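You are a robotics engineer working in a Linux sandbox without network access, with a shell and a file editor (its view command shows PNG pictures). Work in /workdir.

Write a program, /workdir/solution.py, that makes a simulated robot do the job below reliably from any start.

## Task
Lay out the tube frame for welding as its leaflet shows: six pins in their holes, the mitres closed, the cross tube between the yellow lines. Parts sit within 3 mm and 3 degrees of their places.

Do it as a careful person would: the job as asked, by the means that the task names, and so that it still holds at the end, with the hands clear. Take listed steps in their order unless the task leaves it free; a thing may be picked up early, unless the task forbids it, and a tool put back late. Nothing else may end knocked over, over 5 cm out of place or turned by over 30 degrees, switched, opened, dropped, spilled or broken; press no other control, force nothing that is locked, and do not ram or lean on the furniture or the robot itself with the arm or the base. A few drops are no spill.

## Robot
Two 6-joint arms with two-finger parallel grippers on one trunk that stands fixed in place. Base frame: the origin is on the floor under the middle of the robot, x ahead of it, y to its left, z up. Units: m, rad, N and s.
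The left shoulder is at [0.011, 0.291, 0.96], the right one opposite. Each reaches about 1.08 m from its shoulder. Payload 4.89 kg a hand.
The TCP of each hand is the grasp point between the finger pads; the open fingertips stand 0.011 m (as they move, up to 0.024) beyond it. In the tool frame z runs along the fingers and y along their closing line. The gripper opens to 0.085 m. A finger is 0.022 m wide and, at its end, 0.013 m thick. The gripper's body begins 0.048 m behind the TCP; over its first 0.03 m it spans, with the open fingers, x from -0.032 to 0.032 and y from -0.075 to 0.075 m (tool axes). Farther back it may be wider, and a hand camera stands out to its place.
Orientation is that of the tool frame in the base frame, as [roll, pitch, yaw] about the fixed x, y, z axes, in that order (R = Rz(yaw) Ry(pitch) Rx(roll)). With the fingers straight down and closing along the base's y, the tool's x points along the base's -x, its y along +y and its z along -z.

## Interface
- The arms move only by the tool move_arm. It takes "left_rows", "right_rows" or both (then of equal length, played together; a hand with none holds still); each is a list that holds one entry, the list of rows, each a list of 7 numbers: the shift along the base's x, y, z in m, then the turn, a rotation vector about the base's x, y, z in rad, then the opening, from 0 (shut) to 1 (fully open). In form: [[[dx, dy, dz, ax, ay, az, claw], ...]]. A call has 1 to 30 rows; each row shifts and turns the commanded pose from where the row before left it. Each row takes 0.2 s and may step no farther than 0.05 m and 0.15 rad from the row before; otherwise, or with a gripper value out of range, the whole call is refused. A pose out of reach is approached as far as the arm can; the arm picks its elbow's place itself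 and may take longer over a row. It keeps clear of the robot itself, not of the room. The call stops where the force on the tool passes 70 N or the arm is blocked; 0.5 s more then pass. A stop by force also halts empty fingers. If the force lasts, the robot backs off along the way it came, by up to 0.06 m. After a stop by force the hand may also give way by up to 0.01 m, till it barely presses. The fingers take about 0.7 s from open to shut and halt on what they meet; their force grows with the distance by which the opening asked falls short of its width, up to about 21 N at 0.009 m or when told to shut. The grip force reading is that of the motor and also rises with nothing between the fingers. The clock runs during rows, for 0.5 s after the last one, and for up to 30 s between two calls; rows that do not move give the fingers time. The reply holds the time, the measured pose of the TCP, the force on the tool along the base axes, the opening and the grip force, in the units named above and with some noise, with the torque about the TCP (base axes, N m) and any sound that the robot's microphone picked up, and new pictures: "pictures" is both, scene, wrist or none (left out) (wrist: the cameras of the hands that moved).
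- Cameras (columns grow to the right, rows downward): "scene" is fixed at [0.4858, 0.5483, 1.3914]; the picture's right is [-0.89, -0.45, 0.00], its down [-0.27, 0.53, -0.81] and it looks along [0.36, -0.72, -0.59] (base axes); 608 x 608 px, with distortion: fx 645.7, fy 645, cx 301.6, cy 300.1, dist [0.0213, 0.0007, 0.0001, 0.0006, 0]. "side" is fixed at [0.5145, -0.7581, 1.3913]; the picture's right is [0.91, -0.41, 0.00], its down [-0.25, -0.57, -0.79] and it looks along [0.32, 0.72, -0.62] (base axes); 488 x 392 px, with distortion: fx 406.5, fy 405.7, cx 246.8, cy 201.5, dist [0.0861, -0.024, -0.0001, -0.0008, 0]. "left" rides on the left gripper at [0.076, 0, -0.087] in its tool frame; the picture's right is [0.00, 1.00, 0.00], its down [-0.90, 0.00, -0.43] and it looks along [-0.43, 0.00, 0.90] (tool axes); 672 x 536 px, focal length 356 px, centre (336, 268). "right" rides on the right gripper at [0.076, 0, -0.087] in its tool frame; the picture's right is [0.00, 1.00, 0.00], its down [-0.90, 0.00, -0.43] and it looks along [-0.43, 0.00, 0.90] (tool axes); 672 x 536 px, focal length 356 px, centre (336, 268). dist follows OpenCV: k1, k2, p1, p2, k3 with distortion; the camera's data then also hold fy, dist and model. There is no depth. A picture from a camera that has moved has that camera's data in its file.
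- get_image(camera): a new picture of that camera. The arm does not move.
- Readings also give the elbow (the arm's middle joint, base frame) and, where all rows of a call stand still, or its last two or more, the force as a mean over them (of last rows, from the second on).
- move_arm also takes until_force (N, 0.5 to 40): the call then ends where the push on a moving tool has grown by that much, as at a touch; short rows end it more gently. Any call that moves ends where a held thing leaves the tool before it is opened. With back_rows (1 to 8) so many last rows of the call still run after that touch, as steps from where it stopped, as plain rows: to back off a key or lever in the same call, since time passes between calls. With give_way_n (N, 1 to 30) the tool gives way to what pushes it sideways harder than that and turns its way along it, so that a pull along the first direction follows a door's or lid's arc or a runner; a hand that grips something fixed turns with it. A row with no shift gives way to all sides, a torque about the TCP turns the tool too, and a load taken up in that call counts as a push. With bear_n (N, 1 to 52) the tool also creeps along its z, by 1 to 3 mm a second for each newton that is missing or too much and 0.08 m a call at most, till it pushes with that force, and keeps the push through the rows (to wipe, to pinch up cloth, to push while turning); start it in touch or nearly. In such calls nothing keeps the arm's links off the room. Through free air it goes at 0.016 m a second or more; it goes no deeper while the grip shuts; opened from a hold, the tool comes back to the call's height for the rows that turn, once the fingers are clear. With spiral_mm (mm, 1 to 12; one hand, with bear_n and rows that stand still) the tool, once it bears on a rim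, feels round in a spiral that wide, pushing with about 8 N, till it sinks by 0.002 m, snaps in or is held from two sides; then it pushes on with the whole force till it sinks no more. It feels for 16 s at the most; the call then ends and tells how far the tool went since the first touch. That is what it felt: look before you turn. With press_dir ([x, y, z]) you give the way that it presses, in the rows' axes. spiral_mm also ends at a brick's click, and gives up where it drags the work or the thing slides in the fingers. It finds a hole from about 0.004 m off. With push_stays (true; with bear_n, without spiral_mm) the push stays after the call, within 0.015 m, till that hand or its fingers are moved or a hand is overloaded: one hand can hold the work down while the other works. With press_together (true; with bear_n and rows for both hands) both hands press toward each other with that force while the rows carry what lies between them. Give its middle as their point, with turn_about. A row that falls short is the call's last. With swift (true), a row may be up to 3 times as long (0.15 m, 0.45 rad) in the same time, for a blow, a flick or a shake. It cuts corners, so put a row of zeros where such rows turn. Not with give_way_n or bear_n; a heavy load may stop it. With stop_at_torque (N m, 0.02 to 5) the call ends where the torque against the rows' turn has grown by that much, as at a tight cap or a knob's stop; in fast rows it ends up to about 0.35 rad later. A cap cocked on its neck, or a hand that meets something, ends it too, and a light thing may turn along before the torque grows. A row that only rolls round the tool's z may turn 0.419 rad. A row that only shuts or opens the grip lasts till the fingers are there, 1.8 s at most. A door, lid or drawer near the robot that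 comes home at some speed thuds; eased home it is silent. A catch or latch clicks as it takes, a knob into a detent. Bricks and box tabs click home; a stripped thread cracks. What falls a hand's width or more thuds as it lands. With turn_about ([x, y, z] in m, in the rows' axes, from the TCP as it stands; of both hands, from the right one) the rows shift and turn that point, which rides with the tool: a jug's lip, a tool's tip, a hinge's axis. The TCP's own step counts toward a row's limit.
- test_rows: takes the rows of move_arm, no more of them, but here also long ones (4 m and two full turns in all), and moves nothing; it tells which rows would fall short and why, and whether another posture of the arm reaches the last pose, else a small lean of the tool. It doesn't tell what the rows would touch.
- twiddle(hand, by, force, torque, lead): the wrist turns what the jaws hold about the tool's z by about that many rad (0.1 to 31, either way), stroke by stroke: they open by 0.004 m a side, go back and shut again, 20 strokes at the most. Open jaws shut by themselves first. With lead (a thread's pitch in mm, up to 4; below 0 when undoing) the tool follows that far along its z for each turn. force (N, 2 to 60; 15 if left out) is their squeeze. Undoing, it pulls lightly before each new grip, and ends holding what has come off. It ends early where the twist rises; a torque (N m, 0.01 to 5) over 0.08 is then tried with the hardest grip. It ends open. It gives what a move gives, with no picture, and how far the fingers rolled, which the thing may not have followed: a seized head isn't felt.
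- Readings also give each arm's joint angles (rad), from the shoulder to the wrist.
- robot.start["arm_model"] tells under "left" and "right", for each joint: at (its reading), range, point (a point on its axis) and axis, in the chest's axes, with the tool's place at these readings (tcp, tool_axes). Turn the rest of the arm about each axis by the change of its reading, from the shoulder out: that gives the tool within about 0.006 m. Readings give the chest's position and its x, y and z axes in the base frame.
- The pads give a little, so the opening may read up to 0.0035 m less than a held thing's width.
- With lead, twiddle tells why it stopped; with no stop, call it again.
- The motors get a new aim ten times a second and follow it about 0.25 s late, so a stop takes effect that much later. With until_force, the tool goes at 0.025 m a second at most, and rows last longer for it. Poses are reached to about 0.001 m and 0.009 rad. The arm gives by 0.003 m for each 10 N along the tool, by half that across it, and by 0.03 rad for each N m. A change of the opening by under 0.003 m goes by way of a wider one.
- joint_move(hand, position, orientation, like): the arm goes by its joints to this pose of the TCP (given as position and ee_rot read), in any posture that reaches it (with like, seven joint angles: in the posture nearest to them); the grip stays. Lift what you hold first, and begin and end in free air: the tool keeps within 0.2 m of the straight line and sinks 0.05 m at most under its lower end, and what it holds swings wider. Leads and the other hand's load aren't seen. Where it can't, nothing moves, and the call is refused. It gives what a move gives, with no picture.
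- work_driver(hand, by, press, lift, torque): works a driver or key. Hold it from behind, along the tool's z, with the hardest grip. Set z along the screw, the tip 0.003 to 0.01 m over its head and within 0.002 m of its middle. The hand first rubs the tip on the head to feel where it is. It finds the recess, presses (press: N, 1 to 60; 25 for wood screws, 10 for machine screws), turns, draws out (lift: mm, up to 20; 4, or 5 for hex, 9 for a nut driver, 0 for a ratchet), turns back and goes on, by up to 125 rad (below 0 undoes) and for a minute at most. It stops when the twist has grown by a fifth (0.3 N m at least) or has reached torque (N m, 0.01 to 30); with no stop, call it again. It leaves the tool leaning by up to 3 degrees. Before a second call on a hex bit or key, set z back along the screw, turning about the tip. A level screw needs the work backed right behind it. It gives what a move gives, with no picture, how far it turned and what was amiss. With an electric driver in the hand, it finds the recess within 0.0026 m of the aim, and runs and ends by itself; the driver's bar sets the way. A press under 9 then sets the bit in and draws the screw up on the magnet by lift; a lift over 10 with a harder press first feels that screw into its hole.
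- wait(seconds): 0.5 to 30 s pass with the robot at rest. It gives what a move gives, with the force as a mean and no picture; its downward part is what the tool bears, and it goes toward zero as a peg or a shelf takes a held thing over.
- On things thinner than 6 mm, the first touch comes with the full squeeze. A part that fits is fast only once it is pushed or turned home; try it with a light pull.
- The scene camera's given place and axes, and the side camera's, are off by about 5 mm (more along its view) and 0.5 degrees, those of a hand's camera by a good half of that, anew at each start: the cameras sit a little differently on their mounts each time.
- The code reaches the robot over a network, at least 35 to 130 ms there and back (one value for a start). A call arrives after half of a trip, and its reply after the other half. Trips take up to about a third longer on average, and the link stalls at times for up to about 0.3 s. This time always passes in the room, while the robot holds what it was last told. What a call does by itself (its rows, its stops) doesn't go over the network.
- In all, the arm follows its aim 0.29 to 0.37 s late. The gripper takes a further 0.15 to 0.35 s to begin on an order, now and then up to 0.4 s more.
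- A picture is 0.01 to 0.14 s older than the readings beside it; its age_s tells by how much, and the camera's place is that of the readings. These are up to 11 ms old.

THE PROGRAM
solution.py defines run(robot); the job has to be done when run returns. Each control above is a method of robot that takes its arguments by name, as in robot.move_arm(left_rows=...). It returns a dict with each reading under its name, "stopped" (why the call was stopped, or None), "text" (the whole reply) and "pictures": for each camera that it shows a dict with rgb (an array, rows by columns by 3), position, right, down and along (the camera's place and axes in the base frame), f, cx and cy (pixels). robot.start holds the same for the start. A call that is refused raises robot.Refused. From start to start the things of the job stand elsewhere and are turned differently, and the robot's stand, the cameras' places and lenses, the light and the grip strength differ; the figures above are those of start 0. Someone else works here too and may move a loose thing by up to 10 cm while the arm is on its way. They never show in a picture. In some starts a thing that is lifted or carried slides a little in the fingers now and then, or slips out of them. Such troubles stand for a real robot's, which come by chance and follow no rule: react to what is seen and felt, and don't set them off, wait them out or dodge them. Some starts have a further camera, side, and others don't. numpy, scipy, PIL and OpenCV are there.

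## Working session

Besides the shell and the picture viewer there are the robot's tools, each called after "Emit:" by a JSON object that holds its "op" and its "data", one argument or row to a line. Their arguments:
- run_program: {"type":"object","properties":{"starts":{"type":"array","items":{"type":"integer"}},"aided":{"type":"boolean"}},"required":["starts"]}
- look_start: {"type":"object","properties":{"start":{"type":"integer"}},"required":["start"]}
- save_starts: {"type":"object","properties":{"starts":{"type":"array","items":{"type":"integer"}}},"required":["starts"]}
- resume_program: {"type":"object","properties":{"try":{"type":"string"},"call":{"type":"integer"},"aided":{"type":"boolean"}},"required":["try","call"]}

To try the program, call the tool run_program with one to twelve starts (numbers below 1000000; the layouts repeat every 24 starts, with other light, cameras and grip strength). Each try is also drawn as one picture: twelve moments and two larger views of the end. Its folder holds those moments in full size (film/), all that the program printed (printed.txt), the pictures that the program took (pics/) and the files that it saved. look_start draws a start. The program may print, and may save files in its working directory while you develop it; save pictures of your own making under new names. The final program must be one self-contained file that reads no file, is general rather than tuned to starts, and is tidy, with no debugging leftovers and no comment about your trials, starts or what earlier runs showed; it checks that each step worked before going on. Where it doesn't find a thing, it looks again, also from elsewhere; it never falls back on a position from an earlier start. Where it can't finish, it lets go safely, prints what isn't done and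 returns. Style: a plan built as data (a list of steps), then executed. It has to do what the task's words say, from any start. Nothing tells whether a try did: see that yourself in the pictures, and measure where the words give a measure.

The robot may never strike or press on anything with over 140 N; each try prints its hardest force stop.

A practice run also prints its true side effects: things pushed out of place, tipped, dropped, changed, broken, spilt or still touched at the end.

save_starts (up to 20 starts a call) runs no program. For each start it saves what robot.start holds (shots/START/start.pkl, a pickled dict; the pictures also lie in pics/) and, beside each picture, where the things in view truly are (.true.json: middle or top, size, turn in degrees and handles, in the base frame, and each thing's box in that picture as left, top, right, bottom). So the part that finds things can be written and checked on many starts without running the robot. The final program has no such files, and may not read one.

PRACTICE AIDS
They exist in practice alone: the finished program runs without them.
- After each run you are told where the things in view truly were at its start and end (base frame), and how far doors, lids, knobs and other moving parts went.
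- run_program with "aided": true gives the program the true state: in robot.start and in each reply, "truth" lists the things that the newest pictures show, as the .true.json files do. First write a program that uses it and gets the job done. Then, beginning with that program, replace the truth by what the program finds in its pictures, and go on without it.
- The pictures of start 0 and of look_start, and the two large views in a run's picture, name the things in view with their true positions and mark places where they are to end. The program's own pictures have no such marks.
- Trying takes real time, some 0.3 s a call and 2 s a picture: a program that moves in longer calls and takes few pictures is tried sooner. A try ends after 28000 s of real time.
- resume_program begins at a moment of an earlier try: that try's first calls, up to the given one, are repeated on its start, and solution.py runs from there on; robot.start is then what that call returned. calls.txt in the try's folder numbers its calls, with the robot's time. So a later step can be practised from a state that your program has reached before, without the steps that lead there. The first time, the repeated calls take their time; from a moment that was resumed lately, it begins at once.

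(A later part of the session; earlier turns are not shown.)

```bash
cd /workdir; cat src/4_job.py
```

```text
# ---------------------------------------------------------------- choosing a grip

def pin_holds():
    """From above for an upright pin, and ever more from the side, with the finger tips just past its axis."""
    options = [(cost, pose(turn=attitude(0, lean * DEG))) for cost, lean in ((0, 35), (2, 39), (2, 30))]
    for lean, shallow in itertools.product(np.array([45, 55, 65, 75, 90, 105, 120, 135, 150]) * DEG, (0, 0.003)):
        axes = attitude(0, lean)
        past = (0.0105 - FINGER_WIDTH / 2 * abs(np.cos(lean))) / np.sin(lean) - shallow
        depth = min(PIN_HEAD - 0.004 - past * np.cos(lean) - FINGER_WIDTH / 2 * np.sin(lean), 0.016)
        cost = 3 + 2 * abs(lean - 55 * DEG) + 600 * shallow
        options.append((cost, pose(-UP * depth - (FINGER_TIP - past) * axes[:, 2], axes)))
    return options


def tube_holds(tube):
    """Across the tube with the pads over its middle, best with the camera right above a shorter tube's end."""
    options, best_lean = [], 18 if tube.kind == "long" else 5
    for side, lean, gap, offset in itertools.product((0, np.pi), (-30, -19, -7, 5, 11, 18, 24, 30, 38, 46),
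                                                     (0.003, 0.007), (0, 0.022, -0.022, 0.04, -0.04)):
        cost = abs(lean - best_lean) / 8 + 3 * (lean < 0) + 500 * (gap - 0.003) + 200 * abs(offset)
        axes = attitude(0, lean * DEG)
        height = gap - TUBE_SIDE / 2 - FINGER_TIP * axes[2, 2] + FINGER_WIDTH / 2 * abs(axes[0, 2])
        hold = pose((offset - 0.016 * axes[0, 2], 0, height), axes)
        options.append((cost, rolled(tube.roll) @ pose(turn=UP * side) @ hold))
    return options


def holds(part):
    """Ways to hold a part, the cheapest first: (cost, the tool's pose in the part's frame)."""
    return sorted(pin_holds() if part.kind == "pin" else tube_holds(part), key=lambda option: option[0])


def alike(kind, frame):
    """The poses in which a part is placed just as at `frame`: (cost, pose)."""
    if kind == "pin":
        turns = [UP * angle * DEG for angle in range(0, 360, 10)]
    else:
        turns = [(0, 0, 0), (0, np.pi, 0)] + [UP * np.pi, (np.pi, 0, 0)] * (kind == "cross")
    return [(0, frame @ pose(turn=turn)) for turn in turns]


def graspable(part):
    """The poses as which a part may be gripped; the closing jaws take out a small turn: (cost, pose)."""
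    if part.kind == "pin":
        return alike("pin", part.frame)
    return [(abs(angle) / 4, turned(part.frame, UP * angle * DEG)) for angle in (0, 4, -4, 8, -8)]


def roomiest(tube, others):
    """The pose close to a tube's in which it stays farthest from the others, seen from above."""
    shifts = level_grid((-0.003, -0.003), (0.0031, 0.0031), 0, 0.00025).reshape(-1, 3)
    sides = ring(8) @ tube.frame[:3, :3].T
    reach = (tube.corners @ sides.T).max(0) + shifts @ sides.T
    gaps = np.array([((other.corners @ sides.T).min(0) - reach).max(1) for other in others] + [np.ones(len(shifts))])
    tightness = np.exp(-gaps / 0.0005).sum(0) + 2 * np.linalg.norm(shifts, axis=1)
    return shifted(tube.frame, shifts[tightness.argmin()])


def sits_at(part, goal):
    """Whether a part is in this place, with a good margin."""
    miss = inverse(goal) @ part.frame
    if part.kind == "pin":
        return part.level and np.linalg.norm(miss[:3, 3]) < 0.0025
    facing = abs(miss[1, 1]) if part.kind == "cross" else miss[1, 1]
    limits = (0.002, 0.001 if part.kind == "long" else 0.0016, 0.002)
    return (np.abs(miss[:3, 3]) < limits).all() and abs(miss[0, 0]) > np.cos(1.3 * DEG) and facing > 0.98


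# ---------------------------------------------------------------- what is where

class Bench:
    """The plate, the pin block and the parts, as last seen."""

    def __init__(self, plate):
        self.plate, self.level = plate, plate[2, 3] - PLATE_SIZE[2]
        self.block, self.parts = None, []

    def goal(self, target):
        if target in HOLES:
            return self.plate @ pose(HOLES[target] + UP * PIN_HEAD)
        x, y, turn = SLOTS[target]
        return self.plate @ pose((x, y, TUBE_SIDE / 2), UP * turn * DEG)

    def does(self, part, step):
        kind, target = step
        return part.kind == kind and sits_at(part, self.goal(target))

    def open_steps(self, plan):
        return [step for step in plan if not any(self.does(part, step) for part in self.parts)]

    def spare(self):
        return [part for part in self.parts if not any(self.does(part, step) for step in PLAN)]

    def missing(self):
        """The kinds of which not all are accounted for."""
        wanted, known = [kind for kind, _ in PLAN], [part.kind for part in self.parts]
        return [kind for kind in ("pin", *TUBE_LENGTH) if known.count(kind) < wanted.count(kind)]

    def obstacles(self, but):
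        plate = (self.plate @ pose(-UP * PLATE_SIZE[2] / 2), PLATE_SIZE / 2)
        top = (pose(UP * (self.level - 1)), np.array([9, 9, 1]))
        block = [] if self.block is None else [(self.block, BLOCK_SIZE / 2)]
        return [top, plate] + block + [box for part in self.parts if part is not but for box in part.boxes]

    def headroom(self):
        """The height above which nothing is in the way."""
        return max([self.plate[2, 3] + PIN_HEAD] + [part.corners[:, 2].max() for part in self.parts]) + 0.014

    def rests(self, part):
        """Free places in which to put a part down for a while: (cost, pose). A tube that is held by
        its flat faces is laid across the two front pins, so that there is room for a finger under it."""
        if part.kind == "pin":
            spots = itertools.product((-0.025, -0.075, 0.025), (0, -0.05, 0.05), (180, 135, 225, 90, 270))
            options = [(abs(yaw - 180) / 45 + 10 * abs(y) + 10 * abs(x + 0.025),
                        pose((x, y, PIN_RADIUS), attitude(yaw * DEG, 90 * DEG)) @ pose(UP * PIN_HEAD / 2))
                       for x, y, yaw in spots]
        elif part.roll % 2:
            middle = (HOLES["B1"] + HOLES["E1"]) / 2 + UP * (PIN_HEAD + TUBE_SIDE / 2)
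            options = [(abs(tilt) / 5, pose(middle, UP * yaw * DEG) @ pose((0, 0, 0), (tilt * DEG, 0, 0)))
                       for yaw in (90, -90) for tilt in (15, -15, 22, -22)]
        else:
            spots = itertools.product(np.arange(-0.46, -0.2, 0.02), (0, 180))
            options = [(-3 * y, pose((-0.03, y, TUBE_SIDE / 2 - PLATE_SIZE[2]), UP * yaw * DEG)) for y, yaw in spots]
        options = [(cost, self.plate @ frame) for cost, frame in options]
        others = [other for other in self.parts if other is not part]
        room = 0.02 if part.roll % 2 else 0.045
        return [(cost, frame) for cost, frame in options
                if all(np.linalg.norm(part.at(frame).spine[:, None] - other.spine, axis=-1).min() > room - 0.006
                       for other in others)]

    # ---- seeing

    def refit(self, views, part):
        """The part as these views show it, near where it was; None if it is not there."""
        if part.kind == "pin" and part.level:
            return fit_upright_pin(views, part.frame)
        if part.kind == "pin":
            return fit_fallen_pin(views, part, [pin for pin in self.parts if pin.kind == "pin" and pin is not part])
        joined = any(np.linalg.norm(part.place - self.goal(target)[:3, 3]) < 0.005 for target in SLOTS)
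        free, reaches = (range(6), (4, 2.5, 1.5)) if len(views) > 1 else ((0, 1, 5), (7, 4, 2.5, 1.5))
        found = fit_tube(views, part, free, reaches, "none" if joined else "in sight")
        return found if found.score > 0.55 else None

    def rested(self, views, part):
        """The part, laid exactly level if it is about level on the bench, the plate or the pins."""
        if part.level and part.kind == "pin":
            return part
        if part.kind == "pin":
            middle = part.boxes[0][0]
            tilt, slack = swing_between(middle[:3, 2], middle[:3, 2] * [1, 1, 0]), 10 * DEG
        else:
            middle = part.frame
            tilt = swing_between((middle @ rolled(part.roll))[:3, 2], UP)
            slack = 12 * DEG if abs(middle[2, 0]) < 0.02 else 0
        gaps = np.array([self.level, self.plate[2, 3], self.plate[2, 3] + PIN_HEAD]) + part.width / 2 - middle[2, 3]
        gap = gaps[np.abs(gaps).argmin()]
        if np.linalg.norm(tilt) > slack or abs(gap) > (0.004 if part.kind == "pin" else 0.002):
            return part
        part = part.at(shifted(turned(middle, tilt), UP * gap) @ inverse(middle) @ part.frame)
        return part if part.kind == "pin" else part.at(fit_tube(views, part, (0, 1, 5), (2.5, 1.5)).frame)

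    def add(self, views, found):
        for part in sorted(found, key=lambda part: -part.score):
            if part.kind in self.missing() and not any(part.overlaps(other) for other in self.parts):
                self.parts.append(self.rested(views, part))

    def update(self, views, spot):
        """Check the known parts that these views show, then look in them for the missing ones."""
        for part in list(self.parts):
            seeing = [view for view in views if view.sees(part.spine).mean() > 0.7 and view.scale(part.place) > 600]
            if len(seeing) > 1:
                found = self.refit(seeing, part)
                self.parts.remove(part)
                self.parts += [self.rested(seeing, found)] if found else []
        if "pin" in self.missing():
            for level in (self.level + BLOCK_SIZE[2], self.plate[2, 3]):
                self.add(views, find_upright_pins(views, level + PIN_HEAD))
            self.place_block()
        if "pin" in self.missing():
            self.add(views, find_fallen_pins(views, spot, self.level, [pin for pin in self.parts if pin.kind == "pin"]))
        for flat in (True, False):
            kinds = [kind for kind in self.missing() if kind != "pin"]
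            if kinds:
                top = self.level + TUBE_SIDE
                lines = level_lines(views, top) if flat else sloping_lines(views, top + np.arange(-0.003, 0.09, 0.003))
                pieces = strips(views, lines, [tube for tube in self.parts if tube.kind != "pin"])
                rolls, free = ((0, 2), (0, 1, 5)) if flat else ((0, 2, 1, -1), range(6))
                self.add(views, find_tubes(views, pieces, kinds, rolls, free))

    def place_block(self):
        """Work out where the pin block is from the row of pins in it."""
        top = self.level + BLOCK_SIZE[2] + PIN_HEAD
        row = np.array([pin.place for pin in self.parts if pin.kind == "pin" and pin.level and abs(pin.place[2] - top) < 1e-3])
        if len(row) == 6:
            along = np.linalg.svd(row - row.mean(0))[2][0]
            self.block = pose(row.mean(0) - UP * (PIN_HEAD + BLOCK_SIZE[2] / 2), UP * heading(along))


# ---------------------------------------------------------------- the job

class Job:
    """The steps that look at the bench and change it."""

    def __init__(self, robot):
        self.hand, self.fix, self.bench = Hand(robot), np.zeros(9), None

    # ---- looking

    def view(self):
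        return View(self.hand.reading["pictures"]["right"], self.hand.tool, self.hand.opening, self.fix)

    def look(self, point, offset, yaw=340):
        """A picture of a point from this offset, or from as near to there as the arm reaches."""
        homeward = unit((self.hand.shoulder - point) * [1, 1, 0])
        for back, turn in itertools.product(np.arange(0, 0.5, 0.02), (0, -12, -24, -36)):
            eye = point + offset + back * homeward
            frame = pose(eye, attitude((yaw + turn) * DEG, 0))
            frame = turned(frame, swing_between(frame[:3, :3] @ SIGHT, point - eye)) @ pose(-CAMERA[:3, 3])
            if self.hand.reaches(self.hand.aloft(frame)):
                self.hand.travel(frame, picture=True)
                return self.view()
        raise Failed("no view of that place is within reach")

    def locate_plate(self):
        """Find the plate, and calibrate the hand's camera on its holes."""
        self.hand.park_other()
        for lookout in LOOKOUTS:
            self.hand.travel(pose(lookout, attitude(np.pi, 0)), picture=True)
            views = [self.view()]
            plate = find_plate(views[0])
            if plate is None:
                continue
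            self.hand.floor = Bench(plate).headroom()
            views += [self.look(apply(plate, point), offset, yaw) for point, offset, yaw in CALIBRATION_VIEWS]
            plate, fix, count, miss = calibrate(views, plate, np.zeros(9))
            if count > 60 and miss < 0.3:
                self.fix, self.bench = fix, Bench(plate)
                return
        raise Failed("the fixture plate was not found")

    def search(self, near=None):
        """Look round, first near the given place, till every part is accounted for."""
        bench = self.bench
        spots = [(apply(bench.plate, (x, y, 0)), height) for x, y, height in SEARCH_SPOTS]
        if near is not None:
            spots.sort(key=lambda spot: np.linalg.norm(spot[0] - near))
            spots.insert(0, (np.array([*near[:2], bench.plate[2, 3]]), 0.28))
        self.hand.claw = 1.0
        for spot, height in spots:
            aim = spot - np.array([0.16, 0, 0]) * height
            bench.update([self.look(aim, height * standpoint + spot - aim) for standpoint in STANDPOINTS], spot)
            self.hand.floor = bench.headroom()
            if not bench.missing():
                return

    # ---- planning

    def best_pose(self, part, frames, hold):
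        """Of these (cost, pose) for a part, the cheapest for a hand that holds it so: (cost, pose)."""
        hand, options = self.hand, []
        points, boxes = hand_points(part.width + JAW_PLAY), self.bench.obstacles(part)
        roll_now = hand.joints(hand.tool)[2]
        for cost, frame in frames:
            tool = frame @ hold
            if hand.reaches(tool) and apply(tool, points)[:, 2].min() > self.bench.level:
                above = hand.aloft(tool)
                _, elbow, roll, _ = hand.joints(above)
                if hand.reaches(above):
                    options.append((cost + 4 * max(0.7 - elbow, 0) + 0.3 * abs(roll - roll_now), frame))
        best = (np.inf, None)
        for cost, frame in sorted(options, key=lambda option: option[0]):
            if cost < best[0]:
                tool = frame @ hold
                gap = clearance(apply(tool, points), boxes)
                gap = min(gap, clearance(apply(backed(tool, 0.02), points), boxes)) if gap > 0.001 else gap
                cost += np.inf if gap < 0.001 else 1500 * max(0.0028 - gap, 0) + 200 * max(0.006 - gap, 0)
                best = min(best, (cost, frame), key=lambda option: option[0])
        return best

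    def best_grip(self, part, ends):
        """The cheapest way to take a part to one of these (cost, pose): (cost, hold, tool pose to pick it)."""
        best = (np.inf, None, None)
        for cost, hold in holds(part):
            if cost < best[0]:
                pick_cost, frame = self.best_pose(part, graspable(part), hold)
                if cost + pick_cost < best[0]:
                    cost += pick_cost + self.best_pose(part, ends, hold)[0]
                    best = min(best, (cost, hold, frame @ hold), key=lambda option: option[0])
        return best

    # ---- handling

    def pick(self, part, hold, tool):
        """Take a part, looking twice on the way down to it."""
        hand, bench = self.hand, self.bench
        grip = inverse(part.frame) @ tool
        hand.claw = (part.width + JAW_PLAY) / JAW_SPAN
        hand.travel(backed(tool, 0.035), picture=True)
        bench.parts.remove(part)
        for distance in (0.035, 0.008):
            part = bench.refit([self.view()], part)
            if part is None:
                raise Failed("the part is no longer where it was")
            if hand.play([backed(part.frame @ grip, distance)], picture=distance > 0.01, until_force=8):
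                raise Failed("the fingers met something on their way down")
        hand.steer(part.frame @ grip, 8)
        if np.linalg.norm((part.frame @ grip - hand.tool)[:3, 3]) > 0.004:
            raise Failed("the fingers met something on their way down")
        hand.set_jaws(0, picture=True)
        if abs(hand.opening - part.width) > 0.003:
            hand.set_jaws(hand.opening + JAW_PLAY)
            raise Failed("the jaws did not close on the part")
        frame = inverse(hand.tool) @ part.frame @ grip @ inverse(hold)
        frame = turned(frame, swing_between(frame[:3, :3] @ hold[:3, 1], (0, 1, 0)))
        hand.load = part.at(shifted(frame, (0, -part.at(frame).boxes[0][0][1, 3], 0)))
        if part.kind != "pin":
            hand.hold(fit_tube([self.view()], hand.held, (0, 1, 5), (7, 4, 2.5, 1.5)))
        hand.steer(shifted(hand.tool, UP * 0.025), 15, step=0.012)

    def check_hold(self):
        """See whether the load has slid or turned in the fingers."""
        hand, view, held = self.hand, self.view(), self.hand.held
        if held.kind == "pin":
            if unit(view.eye - held.place) @ held.frame[:3, 2] > np.cos(15 * DEG):
                hand.hold(fit_top(view, held.frame) or held)
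            return
        pads = hand.tool @ pose(UP * 0.012)
        starts = [pads @ pose(turn=(0, angle * DEG, 0)) @ inverse(pads) @ held.frame for angle in (0, 12, -12, 24, -24)]
        fits = [fit_tube([view], held.at(start), (0, 1, 2, 4, 5), (12, 7, 4, 2.5, 1.5)) for start in starts]
        best = max(fits, key=lambda fit: fit.score - 0.15 * np.linalg.norm(turn_between(held.frame, fit.frame)))
        if np.linalg.norm(turn_between(held.frame, best.frame)) < 4.5 * DEG and abs(best.place - held.place)[2] < 0.004:
            best = fit_tube([view], held, (0, 1, 5), (7, 4, 2.5, 1.5))
        hand.hold(best)

    def carry(self, ends):
        """Take the load to above the best of these (cost, pose). Gives that pose."""
        hold = inverse(self.hand.load.frame)
        _, frame = self.best_pose(self.hand.load, ends, hold)
        if frame is None:
            raise Failed("the hand cannot get the part there")
        self.hand.travel(frame @ hold, picture=True)
        return frame

    def release(self):
        """Open the jaws and draw the hand back. Gives the part as it was held."""
        hand, part = self.hand, self.hand.held
        hand.load = None
        hand.set_jaws(part.width + JAW_PLAY + 0.012 * abs(hand.tool[2, 1]))
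        hand.play([backed(hand.tool, 0.035)])
        hand.travel(hand.tool, picture=True)
        return part

    def lower_into(self, goal):
        """Lower the load into its hole or slot, trying a little to either side where it catches. Gives its pose."""
        hand, kind = self.hand, self.hand.load.kind
        depth, force, nudge = (PIN_SHANK, 6, 0.0015) if kind == "pin" else (TUBE_SIDE, 2.5, 0.001)
        for nudges in (0, 1, -1, 2, -2, 3, -3, 4, -4):
            self.carry(alike(kind, goal))
            self.check_hold()
            _, goal = self.best_pose(hand.load, alike(kind, goal), inverse(hand.load.frame))
            if goal is None:
                raise Failed("the part has turned too far in the fingers")
            entry = goal if kind == "pin" else roomiest(hand.load.at(goal), self.bench.parts)
            tool = entry @ pose((nudges * nudge, 0, 0)) @ inverse(hand.load.frame)
            hand.travel(tool)
            hand.play([shifted(tool, UP * (PIN_HEAD + 0.008))], until_force=force)
            if not hand.steer(shifted(tool, UP * (depth + 0.004)), force):
                hand.settle(shifted(tool, UP * (depth + 0.004)), 0.0004)
                hand.steer(shifted(tool, -UP * 0.006), force)
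            if hand.tool[2, 3] < tool[2, 3] + 0.4 * depth:
                hand.steer(shifted(hand.tool, -UP * 0.014), 8, step=0.007)
                return goal
        raise Failed("the part does not go in")

    def put(self, goal):
        """Put the load in its place, and see that it is there."""
        hand = self.hand
        goal = self.lower_into(goal)
        if hand.load.kind != "pin":
            hand.play([], picture=True)
            held = hand.held
            lying = turned(held.frame, swing_between(held.frame[:3, 2], goal[:3, 2]))
            lying = held.at(shifted(lying, UP * (goal[2, 3] - lying[2, 3])))
            hand.hold(fit_tube([self.view()], lying, (0, 1, 5), (7, 4, 2.5, 1.5)))
            hand.settle(goal @ inverse(hand.load.frame), 0.0004)
        part = self.release().at(goal)
        found = self.bench.refit([self.view()], part)
        self.bench.parts.append(found or part)
        if not found or not sits_at(found, goal):
            raise Failed("the part does not sit where it should")

    def put_aside(self, rests):
        """Put the load down in the best of these (cost, pose), and look where it has come to lie."""
        hand = self.hand
        tool = self.carry(rests) @ inverse(hand.load.frame)
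        if not hand.play([shifted(tool, UP * 0.012)], until_force=4):
            hand.steer(shifted(tool, -UP * 0.006), 4)
        self.search(self.release().place)

    def let_go(self):
        """Put down what is held, if anything, and raise the hand."""
        hand = self.hand
        if hand.load:
            _, rest = self.best_pose(hand.load, self.rests_for(hand.held), inverse(hand.load.frame))
            try:
                if rest is not None:
                    hand.travel(rest @ inverse(hand.load.frame))
                hand.play([shifted(hand.tool, UP * (self.bench.level - hand.tool[2, 3]))], until_force=4)
                self.release()
            except Failed as why:
                print(why)
        hand.play([backed(hand.tool, 0.03)])
        hand.travel(hand.tool)

    def rests_for(self, part):
        return [(cost, pose_) for cost, frame in self.bench.rests(part) for _, pose_ in alike(part.kind, frame)]

    def lay(self, kind, target):
        """Make one move toward a step: put a part in its place, or first put aside one that is in the way or lies badly."""
        bench, goal = self.bench, self.bench.goal(target)
        spare = bench.spare()
        parts = [part for part in spare if part.kind == kind]
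        if not parts:
            raise Failed("no such part was found")
        part = min(parts, key=lambda part: np.linalg.norm(part.place - goal[:3, 3]) - (kind == "pin" and not part.level))
        in_the_way = [other for other in spare if other is not part and (other.covers(part) or other.covers(part.at(goal)))]
        if not in_the_way:
            _, hold, tool = self.best_grip(part, alike(kind, goal))
            if hold is not None:
                self.pick(part, hold, tool)
                return self.put(goal)
        part = max(in_the_way or [part], key=lambda part: part.place[2])
        rests = self.rests_for(part)
        _, hold, tool = self.best_grip(part, rests)
        if hold is None:
            raise Failed("no grip reaches the part")
        self.pick(part, hold, tool)
        self.put_aside(rests)

    def complete(self, plan):
        """Work at the first open step of the plan till none is left."""
        for _ in range(10):
            for kind, target in self.bench.open_steps(plan)[:1]:
                try:
                    self.lay(kind, target)
                except Failed as why:
                    print(f"{kind} for {target}: {why}")
                    near = self.hand.tool[:3, 3]
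                    self.let_go()
                    self.search(near)
        if self.bench.open_steps(plan):
            raise Failed("a step keeps going wrong")

    def check_all(self):
        """Look the whole layout over, and mend what is out of place."""
        for _ in range(3):
            self.search(self.bench.plate[:3, 3])
            if not self.bench.open_steps(PLAN):
                return
            self.complete(PLAN)


def run(robot):
    job = Job(robot)
    try:
        job.locate_plate()
        job.search()
        for count in range(len(PLAN)):
            job.complete(PLAN[:count + 1])
        job.check_all()
    except (Failed, robot.Refused) as why:
        print(f"Stopped: {why}")
    left = job.bench.open_steps(PLAN) if job.bench else PLAN
    print("Not done: " + ", ".join(f"{kind} at {target}" for kind, target in left) if left else "The frame is laid out.")
```

```bash
cd /workdir; cat src/2_vision.py
```

```text
# ---------------------------------------------------------------- vision

class View:
    """A picture from the hand at `tool`. `fix` corrects the camera's place, axes, focal length and centre."""

    def __init__(self, picture, tool, opening, fix):
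        self.picture, self.tool, self.opening = picture, tool, opening
        self.rgb = picture["rgb"].astype(np.float32)
        self.correct(fix)
        self.open = np.ones(self.rgb.shape[:2], np.float32)
        for box in gripper_boxes(opening):
            corners = self.pixels(apply(tool, box_points(box)))
            cv2.fillConvexPoly(self.open, cv2.convexHull(corners.round().astype(np.int32)), 0)
        self.open = cv2.erode(self.open, np.ones((5, 5)), borderValue=0)
        self.tone = np.sqrt(self.rgb + 8)
        soft = cv2.GaussianBlur(self.tone, (0, 0), 1.0)
        self.slopes = [cv2.Sobel(soft, -1, dx, 1 - dx, scale=1 / 8) for dx in (1, 0)]

    def brass(self):
        mask = is_brass(cv2.GaussianBlur(self.rgb, (0, 0), 0.8)).astype(np.uint8)
        mask = cv2.morphologyEx(mask, cv2.MORPH_CLOSE, cv2.getStructuringElement(cv2.MORPH_ELLIPSE, (7, 7)))
        return ndimage.binary_fill_holes(mask) * self.open

    def scale(self, point):
        """Pixels to the metre at a point."""
        return self.focal / max((point - self.eye) @ self.frame[:3, 2], 0.05)

    def correct(self, fix):
        self.frame = self.tool @ CAMERA @ pose(fix[:3], fix[3:6])
        self.eye = self.frame[:3, 3]
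        self.focal = self.picture["f"] * (1 + fix[6])
        self.centre = np.array([self.picture["cx"], self.picture["cy"]]) + fix[7:9]
        return self

    def pixels(self, points):
        local = (points - self.eye) @ self.frame[:3, :3]
        return local[..., :2] / np.maximum(local[..., 2:], 1e-3) * self.focal + self.centre

    def points(self, pixels, level):
        """Where the rays of these pixels meet the given height."""
        flat = (np.asarray(pixels, float) - self.centre) / self.focal
        rays = np.concatenate([flat, np.ones_like(flat[..., :1])], -1) @ self.frame[:3, :3].T
        return self.eye + rays * (level - self.eye[2]) / np.minimum(rays[..., 2:], -0.05)

    @staticmethod
    def read(image, pixels, mode=cv2.INTER_LINEAR):
        grid = pixels.reshape(-1, pixels.shape[-2], 2).astype(np.float32)
        return cv2.remap(image, grid, None, mode).reshape(pixels.shape[:-1] + image.shape[2:])

    def colours(self, points):
        return self.read(self.rgb, self.pixels(points), cv2.INTER_CUBIC)

    def sees(self, points):
        return self.read(self.open, self.pixels(points)) > 0.99

    def across(self, points, tangents):
        """The pixels of edge points, and the edges' unit normals in the picture."""
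        pixels = self.pixels(points)
        along = self.pixels(points + 1e-4 * tangents) - pixels
        along /= np.linalg.norm(along, axis=-1, keepdims=True) + 1e-12
        return pixels, along[..., ::-1] * [1, -1]

    def edge_strength(self, points, tangents):
        """From 0 to 1: how clearly an edge runs through each point along its tangent."""
        pixels, normals = self.across(points, tangents)
        gx, gy = (self.read(slope, pixels) for slope in self.slopes)
        step = np.linalg.norm(gx * normals[..., :1] + gy * normals[..., 1:], axis=-1)
        askew = np.linalg.norm(gx * normals[..., 1:] - gy * normals[..., :1], axis=-1)
        step = np.maximum(step - askew, 0)
        return step / (step + 0.25)


def is_brass(rgb):
    red, green, blue = np.moveaxis(rgb, -1, 0)
    return (red - blue > 0.42 * red + 6) & (red > 0.92 * green)


def is_steel(rgb):
    return (rgb[..., 1] < 1.09 * rgb[..., 0] + 3) & (rgb.max(-1) > 45) & ~is_brass(rgb)


def peak(values):
    """The place of each row's highest value, finer than a whole step, and that value."""
    rows = np.arange(len(values))
    index = values[:, 1:-1].argmax(1) + 1
    before, top, after = (values[rows, index + k] for k in (-1, 0, 1))
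    shift = 0.5 * (before - after) / np.minimum(before - 2 * top + after, -1e-9)
    return index + np.clip(shift, -1, 1), np.where(top >= np.maximum(before, after), top, 0)


def fit_circle(view, frame, radius, reach, sign):
    """The circle near `frame`'s origin, in its plane, at which the red rises (sign 1) or falls outward.

    Gives its middle, its radius and the share of its rim that was found, or None."""
    spokes, step = ring(36), 1e-4
    radii = radius + np.arange(-reach, reach, step)
    points = apply(frame, spokes[:, None] * radii[:, None])
    slope = sign * ndimage.gaussian_filter1d(view.colours(points)[..., 0], 3, axis=1, order=1)
    index, height = peak(slope)
    rim = spokes * (radii[0] + index * step)[:, None]
    seen = view.sees(apply(frame, rim))
    rim = rim[(height > 0.25) & seen, :2]
    if len(rim) < 14:
        return None
    fit = least_squares(lambda x: np.linalg.norm(rim - x[:2], axis=1) - x[2], [0, 0, radius],
                        loss="cauchy", f_scale=2e-4, x_scale=1e-3)
    return apply(frame, [fit.x[0], fit.x[1], 0]), fit.x[2], (np.abs(fit.fun) < 4e-4).sum() / max(seen.sum(), 28)


# ---- the plate

def find_plate(view):
    """The plate's pose (origin in the middle of its top) from its grid of holes, or None."""
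    step, holes = 0.002, np.array(list(HOLES.values()))
    best, best_score = None, 0.42
    for level in np.arange(0.72, 0.85, 0.01):
        grid = level_grid((0.4, -0.7), (1.2, 0.7), level, step)
        red = np.log(view.colours(grid)[..., 0].clip(0) + 12)
        around = cv2.morphologyEx(red, cv2.MORPH_CLOSE, np.ones((13, 13)))
        dark = cv2.GaussianBlur(np.minimum(around - red, 1.0), (0, 0), 1.5)
        dark -= cv2.GaussianBlur(dark, (0, 0), 8)
        padded = np.pad(dark, 90)
        for yaw in np.arange(-45, 45, 2) * DEG:
            cells = (apply(pose(turn=UP * yaw), holes)[:, :2] / step).round().astype(int) + 90
            score = sum(padded[i:i + dark.shape[0], j:j + dark.shape[1]] for i, j in cells) / len(cells)
            if score.max() > best_score:
                best_score = score.max()
                best = pose(grid[np.unravel_index(score.argmax(), score.shape)], UP * yaw)
    return best


def hole_pixels(view, plate, reach):
    """The holes whose rims show clearly: their places on the plate and in the picture."""
    places, pixels = [], []
    for hole in HOLES.values():
        found = fit_circle(view, plate @ pose(hole), HOLE_RADIUS, reach, 1)
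        if found and found[2] > 0.8 and abs(found[1] - HOLE_RADIUS) < 7e-4:
            places.append(hole)
            pixels.append(view.pixels(found[0]))
    return np.reshape(places, (-1, 3)), np.reshape(pixels, (-1, 2))


def calibrate(views, plate, fix):
    """Fit the plate's pose and the hand camera's correction to the holes in several views.

    Gives both, the number of holes used and the typical miss in pixels."""
    spread = np.array([0.004] * 3 + [0.006] * 3 + [0.006, 1.5, 1.5])
    for reach in (0.006, 0.003, 0.0015):
        seen = [hole_pixels(view.correct(fix), plate, reach) for view in views]

        def misses(x):
            frame = pose(x[:3], UP * x[3])
            rows = [(view.correct(x[4:]).pixels(apply(frame, places)) - pixels).ravel()
                    for view, (places, pixels) in zip(views, seen)]
            return np.concatenate(rows + [0.4 * x[4:] / spread])

        fit = least_squares(misses, np.r_[plate[:3, 3], heading(plate[:, 0]), fix],
                            loss="soft_l1", f_scale=0.3, x_scale="jac")
        plate, fix = pose(fit.x[:3], UP * fit.x[3]), fit.x[4:]
    return plate, fix, sum(len(places) for places, _ in seen), np.median(np.abs(fit.fun))


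# ---- pins

def fit_top(view, frame):
    """The pin whose round top is near `frame`, or None."""
    for reach in (0.006, 0.003):
        found = fit_circle(view, frame, PIN_RADIUS - 0.001, reach, -1)
        if found is None:
            return None
        middle, radius, share = found
        frame = pose(middle, frame[:3, :3])
    rim = apply(frame, ring(24)[:, None] * np.array([0.010, 0.0115, 0.0125])[:, None])
    brass = is_brass(view.colours(rim)).any(1).mean()
    return Part("pin", frame, share) if share > 0.45 and brass > 0.3 and 0.0105 < radius < 0.0139 else None


def fit_upright_pin(views, frame):
    """The upright pin near `frame` on which the views agree, or None."""
    pins = [pin for pin in (fit_top(view, frame) for view in views) if pin]
    if len(pins) < min(len(views), 2):
        return None
    places = np.array([pin.place for pin in pins])
    middle = np.median(places, 0)
    agreed = np.linalg.norm(places - middle, axis=1) < 0.002
    return Part("pin", pose(middle), agreed.mean()) if agreed.sum() >= min(len(views), 2) else None


def find_upright_pins(views, level):
    """The upright pins with their tops at this height."""
    pins = []
    for view in views:
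        scale = view.focal / (view.eye[2] - level)
        bright = cv2.GaussianBlur(view.rgb[..., 0] * view.brass, (0, 0), 0.007 * scale)
        tops = (bright == ndimage.maximum_filter(bright, int(0.025 * scale))) & (bright > 50)
        guesses = [fit_top(view, pose(view.points([column, row], level))) for row, column in np.argwhere(tops)]
        pins += [fit_upright_pin(views, guess.frame) for guess in guesses if guess]
    return [pin for pin in pins if pin]


def draw_pin(canvas, pixels):
    """Fill the outline of a pin, from the pixels of its corners."""
    top, shoulder, tip = pixels.reshape(3, -1, 2)
    neck = shoulder.mean(0) + (shoulder - shoulder.mean(0)) * HOLE_RADIUS / PIN_RADIUS
    for rims in ((top, shoulder), (neck, tip)):
        hull = cv2.convexHull((np.vstack(rims) * 16).astype(np.int32))
        cv2.fillConvexPoly(canvas, hull, 1, shift=4)
    return canvas


def outline_matcher(views, near, others):
    """A function that tells, from 0 to 1, how well a pin's outline matches the brass near a place."""
    size, windows = 160, []
    for view in views:
        zoom = size / (0.1 * view.scale(near))
        corner = view.pixels(near) - size / 2 / zoom
        grid = corner + np.stack(np.meshgrid(np.arange(size), np.arange(size)), -1) / zoom
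        free = view.read(view.open, grid) > 0.5
        for other in others:
            free &= draw_pin(np.zeros((size, size), np.uint8), (view.pixels(other.corners) - corner) * zoom) == 0
        brass = cv2.morphologyEx(view.read(view.brass, grid) * free, cv2.MORPH_OPEN, np.ones((8, 8)))
        windows.append((view, corner, zoom, free, brass))

    def match(pin):
        both = either = 1e-6
        for view, corner, zoom, free, brass in windows:
            inside = draw_pin(np.zeros((size, size), np.uint8), (view.pixels(pin.corners) - corner) * zoom) & free
            shared = brass[inside > 0].sum()
            both, either = both + shared, either + inside.sum() + brass.sum() - shared
        return both / either

    return match


def fit_outline(views, pin, moves, others):
    """Fit a pin's outline. `moves` lists the ways in which its head may shift and turn, in base axes."""
    head = pin.frame @ pose(-UP * PIN_HEAD / 2)
    match = outline_matcher(views, head[:3, 3] - 0.005 * head[:3, 2], others)

    def moved(x):
        change = x @ moves * np.repeat([0.003, 0.15], 3)
        return pin.at(turned(shifted(head, change[:3]), change[3:]) @ pose(UP * PIN_HEAD / 2))

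    x = np.zeros(len(moves))
    for size in (1, -0.4):
        simplex = x + size * np.eye(len(x) + 1, len(x), -1)
        x = minimize(lambda x: -match(moved(x)), x, method="Nelder-Mead",
                     options={"initial_simplex": simplex, "xatol": 0.03, "fatol": 1e-3}).x
    return Part("pin", moved(x).frame, match(moved(x)))


def fit_fallen_pin(views, pin, others):
    """A pin in any attitude near where it was thought to be, or None. One view cannot tell height and tilt."""
    across = unit(np.cross(UP, pin.frame[:3, 2]))
    moves = np.eye(6)[[0, 1, 5]]
    if len(views) > 1:
        moves = np.vstack([moves, np.eye(6)[2], np.r_[0, 0, 0, across]])
    found = fit_outline(views, pin, moves, others)
    return found if found.score > 0.55 else None


def find_fallen_pins(views, spot, bench, others):
    """The pins, besides the known ones, that lie or stand in any way within 0.3 m of a spot."""
    grid = np.stack([level_grid(spot - 0.3, spot + 0.3, level, 0.005) for level in bench + np.arange(0.01, 0.11, 0.005)])
    soft = [view.read(cv2.GaussianBlur(view.brass, (0, 0), 0.007 * view.scale(spot)), view.pixels(grid)) for view in views]
    brass = np.sort(soft, 0)
    brass = 0.8 * brass[-2] + 0.2 * brass[0]
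    pins = []
    for place in grid[(brass == ndimage.maximum_filter(brass, 7)) & (brass > 0.5)]:
        if any(np.linalg.norm(place - other.boxes[0][0][:3, 3]) < 0.022 for other in others + pins):
            continue
        match = outline_matcher(views, place, others)
        guesses = [Part("pin", pose(place, attitude(yaw * DEG, lean * DEG)) @ pose(UP * 0.017))
                   for lean in (3, 30, 60, 90, 120, 150, 177) for yaw in range(0, 360, 20)]
        fitted = [fit_fallen_pin(views, guess, others) for guess in sorted(guesses, key=match)[-3:]]
        pins += sorted(filter(None, fitted), key=lambda pin: pin.score)[-1:]
    return pins


# ---- tubes

@functools.lru_cache(maxsize=None)
def tube_outline(kind, roll, spacing):
    """Points round a tube's uppermost face, the same points on the face underneath, their tangents,
    and the number of their edge (0 and 2: the sides; 1 and 3: the ends), all in the tube's frame."""
    half, slant = TUBE_SIDE / 2 - TUBE_BEVEL, 0 if kind == "cross" else 1
    middle = TUBE_LENGTH[kind] / 2 - slant * TUBE_SIDE / 2 - 1.6 * TUBE_BEVEL * np.hypot(1, slant)
    faces = []
    for z in (TUBE_SIDE / 2, -TUBE_SIDE / 2):
        corners = apply(rolled(roll), [(-1, -half, z), (1, -half, z), (1, half, z), (-1, half, z)])
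        corners[:, 0] *= middle - slant * corners[:, 1]
        faces.append(corners)
    starts, ways = np.array(faces), np.roll(faces, -1, 1) - faces
    lengths = np.linalg.norm(ways[0], axis=1)
    steps = [np.linspace(0.003, length - 0.003, max(int(length / spacing), 8)) / length for length in lengths]
    edges = np.concatenate([np.full(len(shares), edge) for edge, shares in enumerate(steps)])
    top, foot = starts[:, edges] + np.concatenate(steps)[:, None] * ways[:, edges]
    return top, foot, (ways[0] / lengths[:, None])[edges], edges


def tube_edges(views, tube, shifts):
    """For each shift of a tube: how clearly each of its four edges shows (nan if hidden),
    and how much of its top looks like plain steel."""
    top, foot, tangents, edges = tube_outline(tube.kind, tube.roll, 0.010)
    middle = (top[edges == 0] + top[edges == 2][::-1][:1]) / 2
    middle[:, 0] = 0.8 * top[edges == 0, 0]
    top, foot, middle = (apply(tube.frame, points) + shifts[:, None] for points in (top, foot, middle))
    tangents = tangents @ tube.frame[:3, :3].T
    outward = np.cross(tangents, (tube.frame @ rolled(tube.roll))[:3, 2])
    groups = np.eye(4)[edges]
    sums, counts, steel, looked = 0, 0, 0, 1e-6
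    for view in views:
        upper, lower = view.edge_strength(top, tangents), view.edge_strength(foot, tangents)
        facing = (outward * (view.eye - top)).sum(-1) > 0
        strength = np.where(facing, 0.65 * np.maximum(upper, lower) + 0.35 * np.minimum(upper, lower), upper)
        seen = view.sees(top)
        sums, counts = sums + (strength * seen) @ groups, counts + seen @ groups
        colour, seen = view.colours(middle), view.sees(middle)
        plain = is_steel(colour) * (1 - view.edge_strength(middle, tube.frame[:3, 0]) ** 2)
        steel, looked = steel + (plain * seen).sum(1), looked + seen.sum(1)
    needed = np.where([1, 0, 1, 0], groups.sum(0) * (len(views) > 1), 0) + 4
    return np.where(counts >= needed, sums / np.maximum(counts, 1), np.nan), steel / looked


def tube_score(views, tube, shifts=np.zeros((1, 3)), ends="both"):
    """From 0 to 1: how well a tube matches at each shift. Of its `ends`, "both", those "in sight" or "none" count."""
    edges, steel = tube_edges(views, tube, shifts)
    enough = np.isfinite(edges if ends == "both" else edges[:, ::2]).all(1)
    edges = np.where(enough[:, None], edges[:, ::2] if ends == "none" else edges, 0)
    return steel * (np.nanmean(edges, 1) + np.nanmin(edges, 1)) / 2


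def fit_tube(views, tube, free, reaches=(4, 2.5, 1.5), ends="in sight"):
    """Fit the edges of a tube's uppermost face, looking so many pixels aside in each round.

    `free` lists which of the shifts (0 to 2) and turns (3 to 5) in that face's axes may change."""
    points, _, tangents, edges = tube_outline(tube.kind, tube.roll, 0.004)
    frame, free, roll = tube.frame, list(free), rolled(tube.roll)

    def moved(x):
        change = np.zeros(6)
        change[free] = x
        return frame @ roll @ pose(change[:3], change[3:]) @ roll.T

    for reach in reaches:
        steps, found = np.arange(-reach - 1, reach + 1.01, 0.25), []
        for view in views:
            pixels, normals = view.across(apply(frame, points), tangents @ frame[:3, :3].T)
            profile = view.read(view.rgb, pixels[:, None] + steps[:, None] * normals[:, None], cv2.INTER_CUBIC)
            slope = np.linalg.norm(ndimage.gaussian_filter1d(profile, 2.5, axis=1, order=1), axis=-1)
            index, height = peak(slope * np.exp(-0.5 * (steps / (1.5 * reach)) ** 2))
            good = (height > 0.6) & view.sees(apply(frame, points))
            edge = pixels + (steps[0] + 0.25 * index)[:, None] * normals
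            found.append((view, good, edge[good], normals[good]))

        def misses(x):
            there = apply(moved(x), points)
            rows = [((view.pixels(there[good]) - edge) * normals).sum(1) * np.where(edges[good] % 2, 1.5, 1)
                    for view, good, edge, normals in found]
            return np.concatenate(rows + [x * 20])

        frame = moved(least_squares(misses, np.zeros(len(free)), loss="cauchy", f_scale=reach / 3, x_scale=1e-3).x)
    return Part(tube.kind, frame, tube_score(views, tube.at(frame), ends=ends)[0])


def straight_edges(view):
    """The ends, in pixels, of the long straight edges in a view."""
    detector = cv2.createLineSegmentDetector()
    found = [detector.detect(image.clip(0, 255).astype(np.uint8))[0]
             for image in (view.rgb[..., 0], 128 + 3 * (view.rgb[..., 0] - view.rgb[..., 1]))]
    lines = np.vstack([lines.reshape(-1, 2, 2) for lines in found if lines is not None] or [np.zeros((0, 2, 2))])
    lines = lines[np.linalg.norm(lines[:, 1] - lines[:, 0], axis=1) > 28]
    return [line for line in lines if view.read(view.open, line.mean(0)[None]).min() > 0.99]


def level_lines(views, level):
    """The straight edges of the views, taken to lie at one height."""
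    return [view.points(line, level) for view in views for line in straight_edges(view)]


def sloping_lines(views, levels):
    """The straight edges of the views, with their ends at the heights at which the other views show them too."""
    shares, lines = np.linspace(0.05, 0.95, 8)[:, None], []
    for view in views:
        for line in straight_edges(view):
            ends = np.array([view.points(line, level) for level in levels])
            starts, ways = ends[:, None, None, 0], ends[None, :, None, 1] - ends[:, None, None, 0]
            points = starts + shares * ways
            others = [other for other in views if other is not view]
            strength = sum(other.edge_strength(points, 10 * ways).sum(-1) for other in others)
            strength /= np.maximum(sum(other.sees(points).sum(-1) for other in others), len(shares))
            strength *= np.abs(ways[..., 0, 2]) < 0.6 * np.linalg.norm(ways[..., 0, :], axis=-1)
            tops = np.argwhere((strength == ndimage.maximum_filter(strength, 5)) & (strength > 0.55))
            lines += [(ends[i, 0], ends[j, 1]) for i, j in sorted(tops, key=lambda top: strength[tuple(top)])[-4:]]
    return lines


def strips(views, lines, known):
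    """The likeliest poses for a piece of a further tube that has one of these lines as an upper edge."""
    pieces = []
    for start, end in lines:
        along = unit(end - start)
        across = unit(np.cross(UP, along))
        axes = np.column_stack([along, across, np.cross(along, across)])
        for side in (-1, 1):
            piece = Part("cross", pose((start + end) / 2, axes) @ pose(np.array([0, side, -1]) * TUBE_SIDE / 2))
            middle = apply(piece.frame, np.outer([-1, 0, 1], [0.01, 0, 0]) + UP * TUBE_SIDE / 2)
            if any(is_steel(view.colours(middle)).all() for view in views):
                piece.score = tube_score(views, piece, np.outer([-0.04, 0, 0.04], along), ends="none").max()
                pieces.append(piece)
    best = []
    for piece in sorted(pieces, key=lambda piece: -piece.score):
        ends = apply(piece.frame, [(-0.03, 0, 0), (0.03, 0, 0)])
        repeats = any(np.abs(apply(inverse(other.frame), ends)[:, 1:]).max() < 0.003
                      and np.linalg.norm(other.place - piece.place) < 0.12 for other in best + known)
        if piece.score > 0.45 and not repeats and len(best) < 40:
            best.append(piece)
    return best


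def find_tubes(views, pieces, kinds, rolls, free):
    """The tubes of these kinds that run through the pieces, lying rolled by one of so many quarter turns."""
    slides, guesses = np.arange(-0.11, 0.11, 0.0015), []
    for piece, kind in itertools.product(pieces, kinds):
        shifts = np.outer(slides, piece.frame[:3, 0])
        for roll in rolls if kind != "cross" else (0,):
            tube = Part(kind, piece.frame @ (pose(turn=UP * np.pi) if roll == 2 else rolled(-roll)))
            score = tube_score(views, tube, shifts)
            guesses.append(Part(kind, shifted(tube.frame, shifts[score.argmax()]), score.max()))
    guesses = sorted(guesses, key=lambda tube: -tube.score)[:20]
    tubes = [fit_tube(views, guess, free, ends="both") for guess in guesses if guess.score > 0.35]
    return [tube for tube in tubes if tube.score > 0.58]
```

```bash
cd /workdir; cat dev/debug.py; cat dev/build.sh; cat dev/log.py; cat dev/lib.py; cat dev/v2.py
```

```text
# ================= development logging (not part of the program) =================
import pickle as _pickle, sys as _sys, traceback as _tb, time as _time, random as _random
_run, _LOG, _JOB = run, [], []
_DROP = {}   #DROP
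_dropped = set()
class _Spy:
    def __init__(s, robot): s.r=robot; s.start=robot.start; s.Refused=robot.Refused; s.n=0; s.rnd=_random.Random(str(robot.start['right_position'])+str(_DROP))
    def __getattr__(s, name):
        def call(**k):
            st=[f for f in _tb.extract_stack()[:-1] if f.name not in ('play','run','<module>','call','g','<genexpr>','<listcomp>')]
            names=[f.name for f in st]; fake=False
            J=_JOB[0] if _JOB else None
            if name=='move_arm' and J and J.hand.load and 'carry' in names and 'right_rows' in k:
                rows=k['right_rows'][0]; key=tuple(J.bench.open_steps(PLAN)[:1])
                moving=[i for i,r in enumerate(rows) if abs(r[0])+abs(r[1])>1e-3]
                if len(moving)>3 and key not in _dropped:
                    _dropped.add(key)
                    if s.rnd.random()<_DROP.get(J.hand.load.kind,0):
                        i=s.rnd.choice(moving); rows=[list(r) for r in rows[:i+4]]
                        for r in rows[i:]: r[6]=J.hand.load.width/JAW_SPAN+0.1
                        k['right_rows']=[rows[:28]+[[0]*6+[rows[-1][6]]]*2]; k['pictures']='wrist'; fake=True
            t0=_time.time(); r=getattr(s.r,name)(**k); s.n+=1
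            if fake: r=dict(r,stopped='DEV the held thing left the tool')
            e={a:b for a,b in r.items() if a not in('pictures',) and not a.startswith(('left_','chest'))}
            e['pictures']={c:{a:b for a,b in p.items() if a!='rgb'} for c,p in r.get('pictures',{}).items()}
            e.update(n=s.n,name=name,args=k,where=[f'{f.name}:{f.lineno}' for f in st[-4:]],wall=(t0,_time.time()))
            if J and J.hand.load: e['load']=J.hand.load.frame.copy()
            _LOG.append(e); return r
        return call
def _note(tag,**k): _LOG.append(dict(note=tag,**k))
def _wrap(cls,name):
    f=getattr(cls,name)
    def g(self,*a,**k):
        J=_JOB[0]; t0=_time.time(); before=_plain(J.bench.parts) if name=='update' else None
        try: out=f(self,*a,**k)
        except Exception as ex:
            _note(name,args=[_plain(x) for x in a] if name in('lay',) else [],error=repr(ex)); raise
        if name=='refit' and len(a[0])>1: return out
        _note(name,args=[_plain(x) for x in a] if name in('lay','update') else [],out=_plain(J.hand.load) if name in('pick','check_hold') else _plain(out),plate=J.bench and J.bench.plate,block=J.bench and J.bench.block,fix=J.fix,before=before,
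              loose=_plain(J.bench.parts) if name in('update','lay') else None,took=_time.time()-t0); return out
    setattr(cls,name,g)
def _plain(x):
    if isinstance(x,Part): return dict(vars(x))
    if isinstance(x,View): return 'view'
    if isinstance(x,(list,tuple)): return [_plain(y) for y in x]
    return x
for _c in (Job,Bench):
    for _n in ('locate_plate','update','refit','pick','check_hold','lay','drag'):
        if hasattr(_c,_n): _wrap(_c,_n)
_init=Job.__init__
def _i(self,robot): _init(self,robot); _JOB[:]=[self]
Job.__init__=_i
def run(robot):
    try: _run(_Spy(robot))
    finally:
        st={a:b for a,b in robot.start.items() if a!='pictures'}
        _pickle.dump([st]+_LOG,open('log.pkl','wb'))
#!/bin/bash
# build.sh [final | "{'pin':0.5}"]
cd /workdir; cat src/*.py > solution.py
if [ "$1" != final ]; then sed "s/^_DROP = {}   #DROP/_DROP = ${1:-{\}}/" dev/debug.py >> solution.py; fi
python3 -m py_compile solution.py && wc -l solution.py; grep '^_DROP' solution.py; python3 -m pyflakes solution.py 2>/dev/null | head
from lib import *
# log.py RUN [from to] [notes]
st,L=load(sys.argv[1]); a,b=(int(sys.argv[2]),int(sys.argv[3])) if len(sys.argv)>3 else (0,9999); notes=sys.argv[-1]=='notes'
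n=0
def f(x,k=1000,d=1): return '['+' '.join(f'{v*k:.{d}f}' for v in x)+']'
def P(x):
    if isinstance(x,dict) and 'frame' in x: return f"{x['kind']}{f(x['frame'][:3,3])}h{np.degrees(heading(x['frame'][:,2 if x['kind']=='pin' else 0])):.1f}/t{np.degrees(np.arccos(np.clip(x['frame'][2,2],-1,1))):.1f}({x['score']:.2f})"
    if isinstance(x,np.ndarray) and x.shape==(4,4): return f(x[:3,3])+f'h{np.degrees(heading(x[:,0])):.2f}'
    if isinstance(x,list): return ' '.join(P(y) for y in x)
    return str(x)
for e in L:
    n=e.get('n',n)
    if not a<=n<=b: continue
    if 'note' in e:
        if notes and e['note'] in('refit','pick','check_hold') : continue
        if e['note']=='update' and 'error' not in e:
            near=lambda p,Q:any(p['kind']==q['kind'] and np.linalg.norm(p['frame'][:3,3]-q['frame'][:3,3])<0.0015 for q in Q)
            print(n,f"  # update {e['took']:.0f}s n={len(e['loose'])} gone:",P([p for p in e['before'] if not near(p,e['loose'])]),'new:',P([p for p in e['loose'] if not near(p,e['before'])]) if e['before'] else ' '.join(f"{p['kind']}{p['score']:.2f}" for p in e['loose'])); continue
        print(n,'  #',e['note'],P(e['args']),'->',e.get('error') or P(e['out']), P(e['plate']) if e['note']=='locate_plate' and 'plate' in e else ''); continue
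    if 'right_position' not in e: print(n,e['name']); continue
    if notes and 'left the tool' not in (e['stopped'] or ''): continue
    T=toolof(e); s=f"{n} {e['t']:.0f}s {'/'.join(w.split(':')[0] for w in e['where'][-2:])} {f(T[:3,3])} y{np.degrees(heading(np.cross(UP,T[:3,1])))+180:.0f} l{np.degrees(np.arcsin(T[2,0])):.0f} F{f(e.get('right_mean force',e['right_wrist_force']),1)} o{e['right_opening']*1000:.1f}"
    if e['stopped']: s+=' STOP '+('touch' if 'as much as' in e['stopped'] else e['stopped'][:70])
    if e['pictures']:
        s+=' PIC'
        for t in e.get('truth',[]):
            if t['name'] in KIND and np.linalg.norm(np.array(t['centre'])-T[:3,3])<0.04: s+=f" <{KIND[t['name']]} {f(np.array(t['centre'])-T[:3,3],1000,0)} y{t['yaw']:.0f} t{t['tilt']}>"
    print(s)
import glob,pickle,time,sys
for f in sorted(glob.glob('/workdir/src/*.py')): exec(compile(open(f).read(),f,'exec'))
np.set_printoptions(suppress=True,linewidth=170,precision=4)
def rview(r,fix):
    return View(r['pictures']['right'],toolof(r),r['right_opening'],fix)
def draw(view,parts,im=None):
    im=view.rgb[:,:,::-1].astype('u1').copy() if im is None else im
    for t in parts:
        pts=ring(40)*0.013 if t.kind=='pin' else tube_outline(t.kind,0.004)[0]
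        for u in view.pixels(apply(t.frame,pts)): cv2.circle(im,(int(round(u[0])),int(round(u[1]))),0,(0,0,255),-1)
        u=view.pixels(t.place); cv2.putText(im,f'{t.kind} {t.score:.2f}',(int(u[0]),int(u[1])),0,0.4,(255,0,255))
    return im
def mont(ims,cols,out='/workdir/dev/a.png',scale=1):
    ims=list(ims)
    while len(ims)%cols: ims.append(ims[0]*0)
    M=np.vstack([np.hstack(ims[k:k+cols]) for k in range(0,len(ims),cols)])
    cv2.imwrite(out,cv2.resize(M,None,fx=scale,fy=scale,interpolation=cv2.INTER_AREA if scale<=1 else cv2.INTER_CUBIC))
KIND={'long mitred tube':'long','short mitred tube':'short','cross tube':'cross','locating pin':'pin'}
import os
def load(run):
    run=run if run.startswith('runs') else 'runs/'+run
    L=pickle.load(open(f'/workdir/{run}/log.pkl','rb'))
    for cam in ('right','left','scene','side'):
        fs=sorted(glob.glob(f'/workdir/{run}/pics/*_{cam}.png'),key=lambda f:int(os.path.basename(f).split('_')[0]))
        fs=[f for f in fs if not os.path.basename(f).startswith('000')]
        es=[e for e in L[1:] if cam in e.get('pictures',{})]
        for e,f in zip(es[::-1],fs[::-1]): e['pictures'][cam]['file']=f
    return L[0],L[1:]
def fixof(L):
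    n=[e for e in L if e.get('note')=='locate_plate' and 'fix' in e]; return (n[0]['plate'],n[0]['fix']) if n else (None,np.zeros(9))
def rgbof(run,e,cam='right'):
    run=run if run.startswith('runs') else 'runs/'+run
    return cv2.imread(e['pictures'][cam]['file'])[:,:,::-1].copy()
def lview(run,e,fix):
    r=dict(e); r['pictures']={'right':dict(e['pictures']['right'],rgb=rgbof(run,e))}; return rview(r,fix)
def toolof(r): return pose(r['right_position'],Rotation.from_euler('xyz',r['right_ee_rot']).as_matrix())
def call(L,n): return [e for e in L if e.get('n')==n][0]
from lib import *
# usage: run n1,n2,... [cols scale]
run=sys.argv[1]; st,L=load(run); ns=[int(x) for x in sys.argv[2].split(',')]
ims=[]
for n in ns:
    im=rgbof(run,call(L,n))[:,:,::-1].copy(); cv2.putText(im,str(n),(5,20),0,0.7,(0,0,255),2); ims.append(im)
mont(ims,int(sys.argv[3]) if len(sys.argv)>3 else min(3,len(ims)),scale=float(sys.argv[4]) if len(sys.argv)>4 else 0.8)
```

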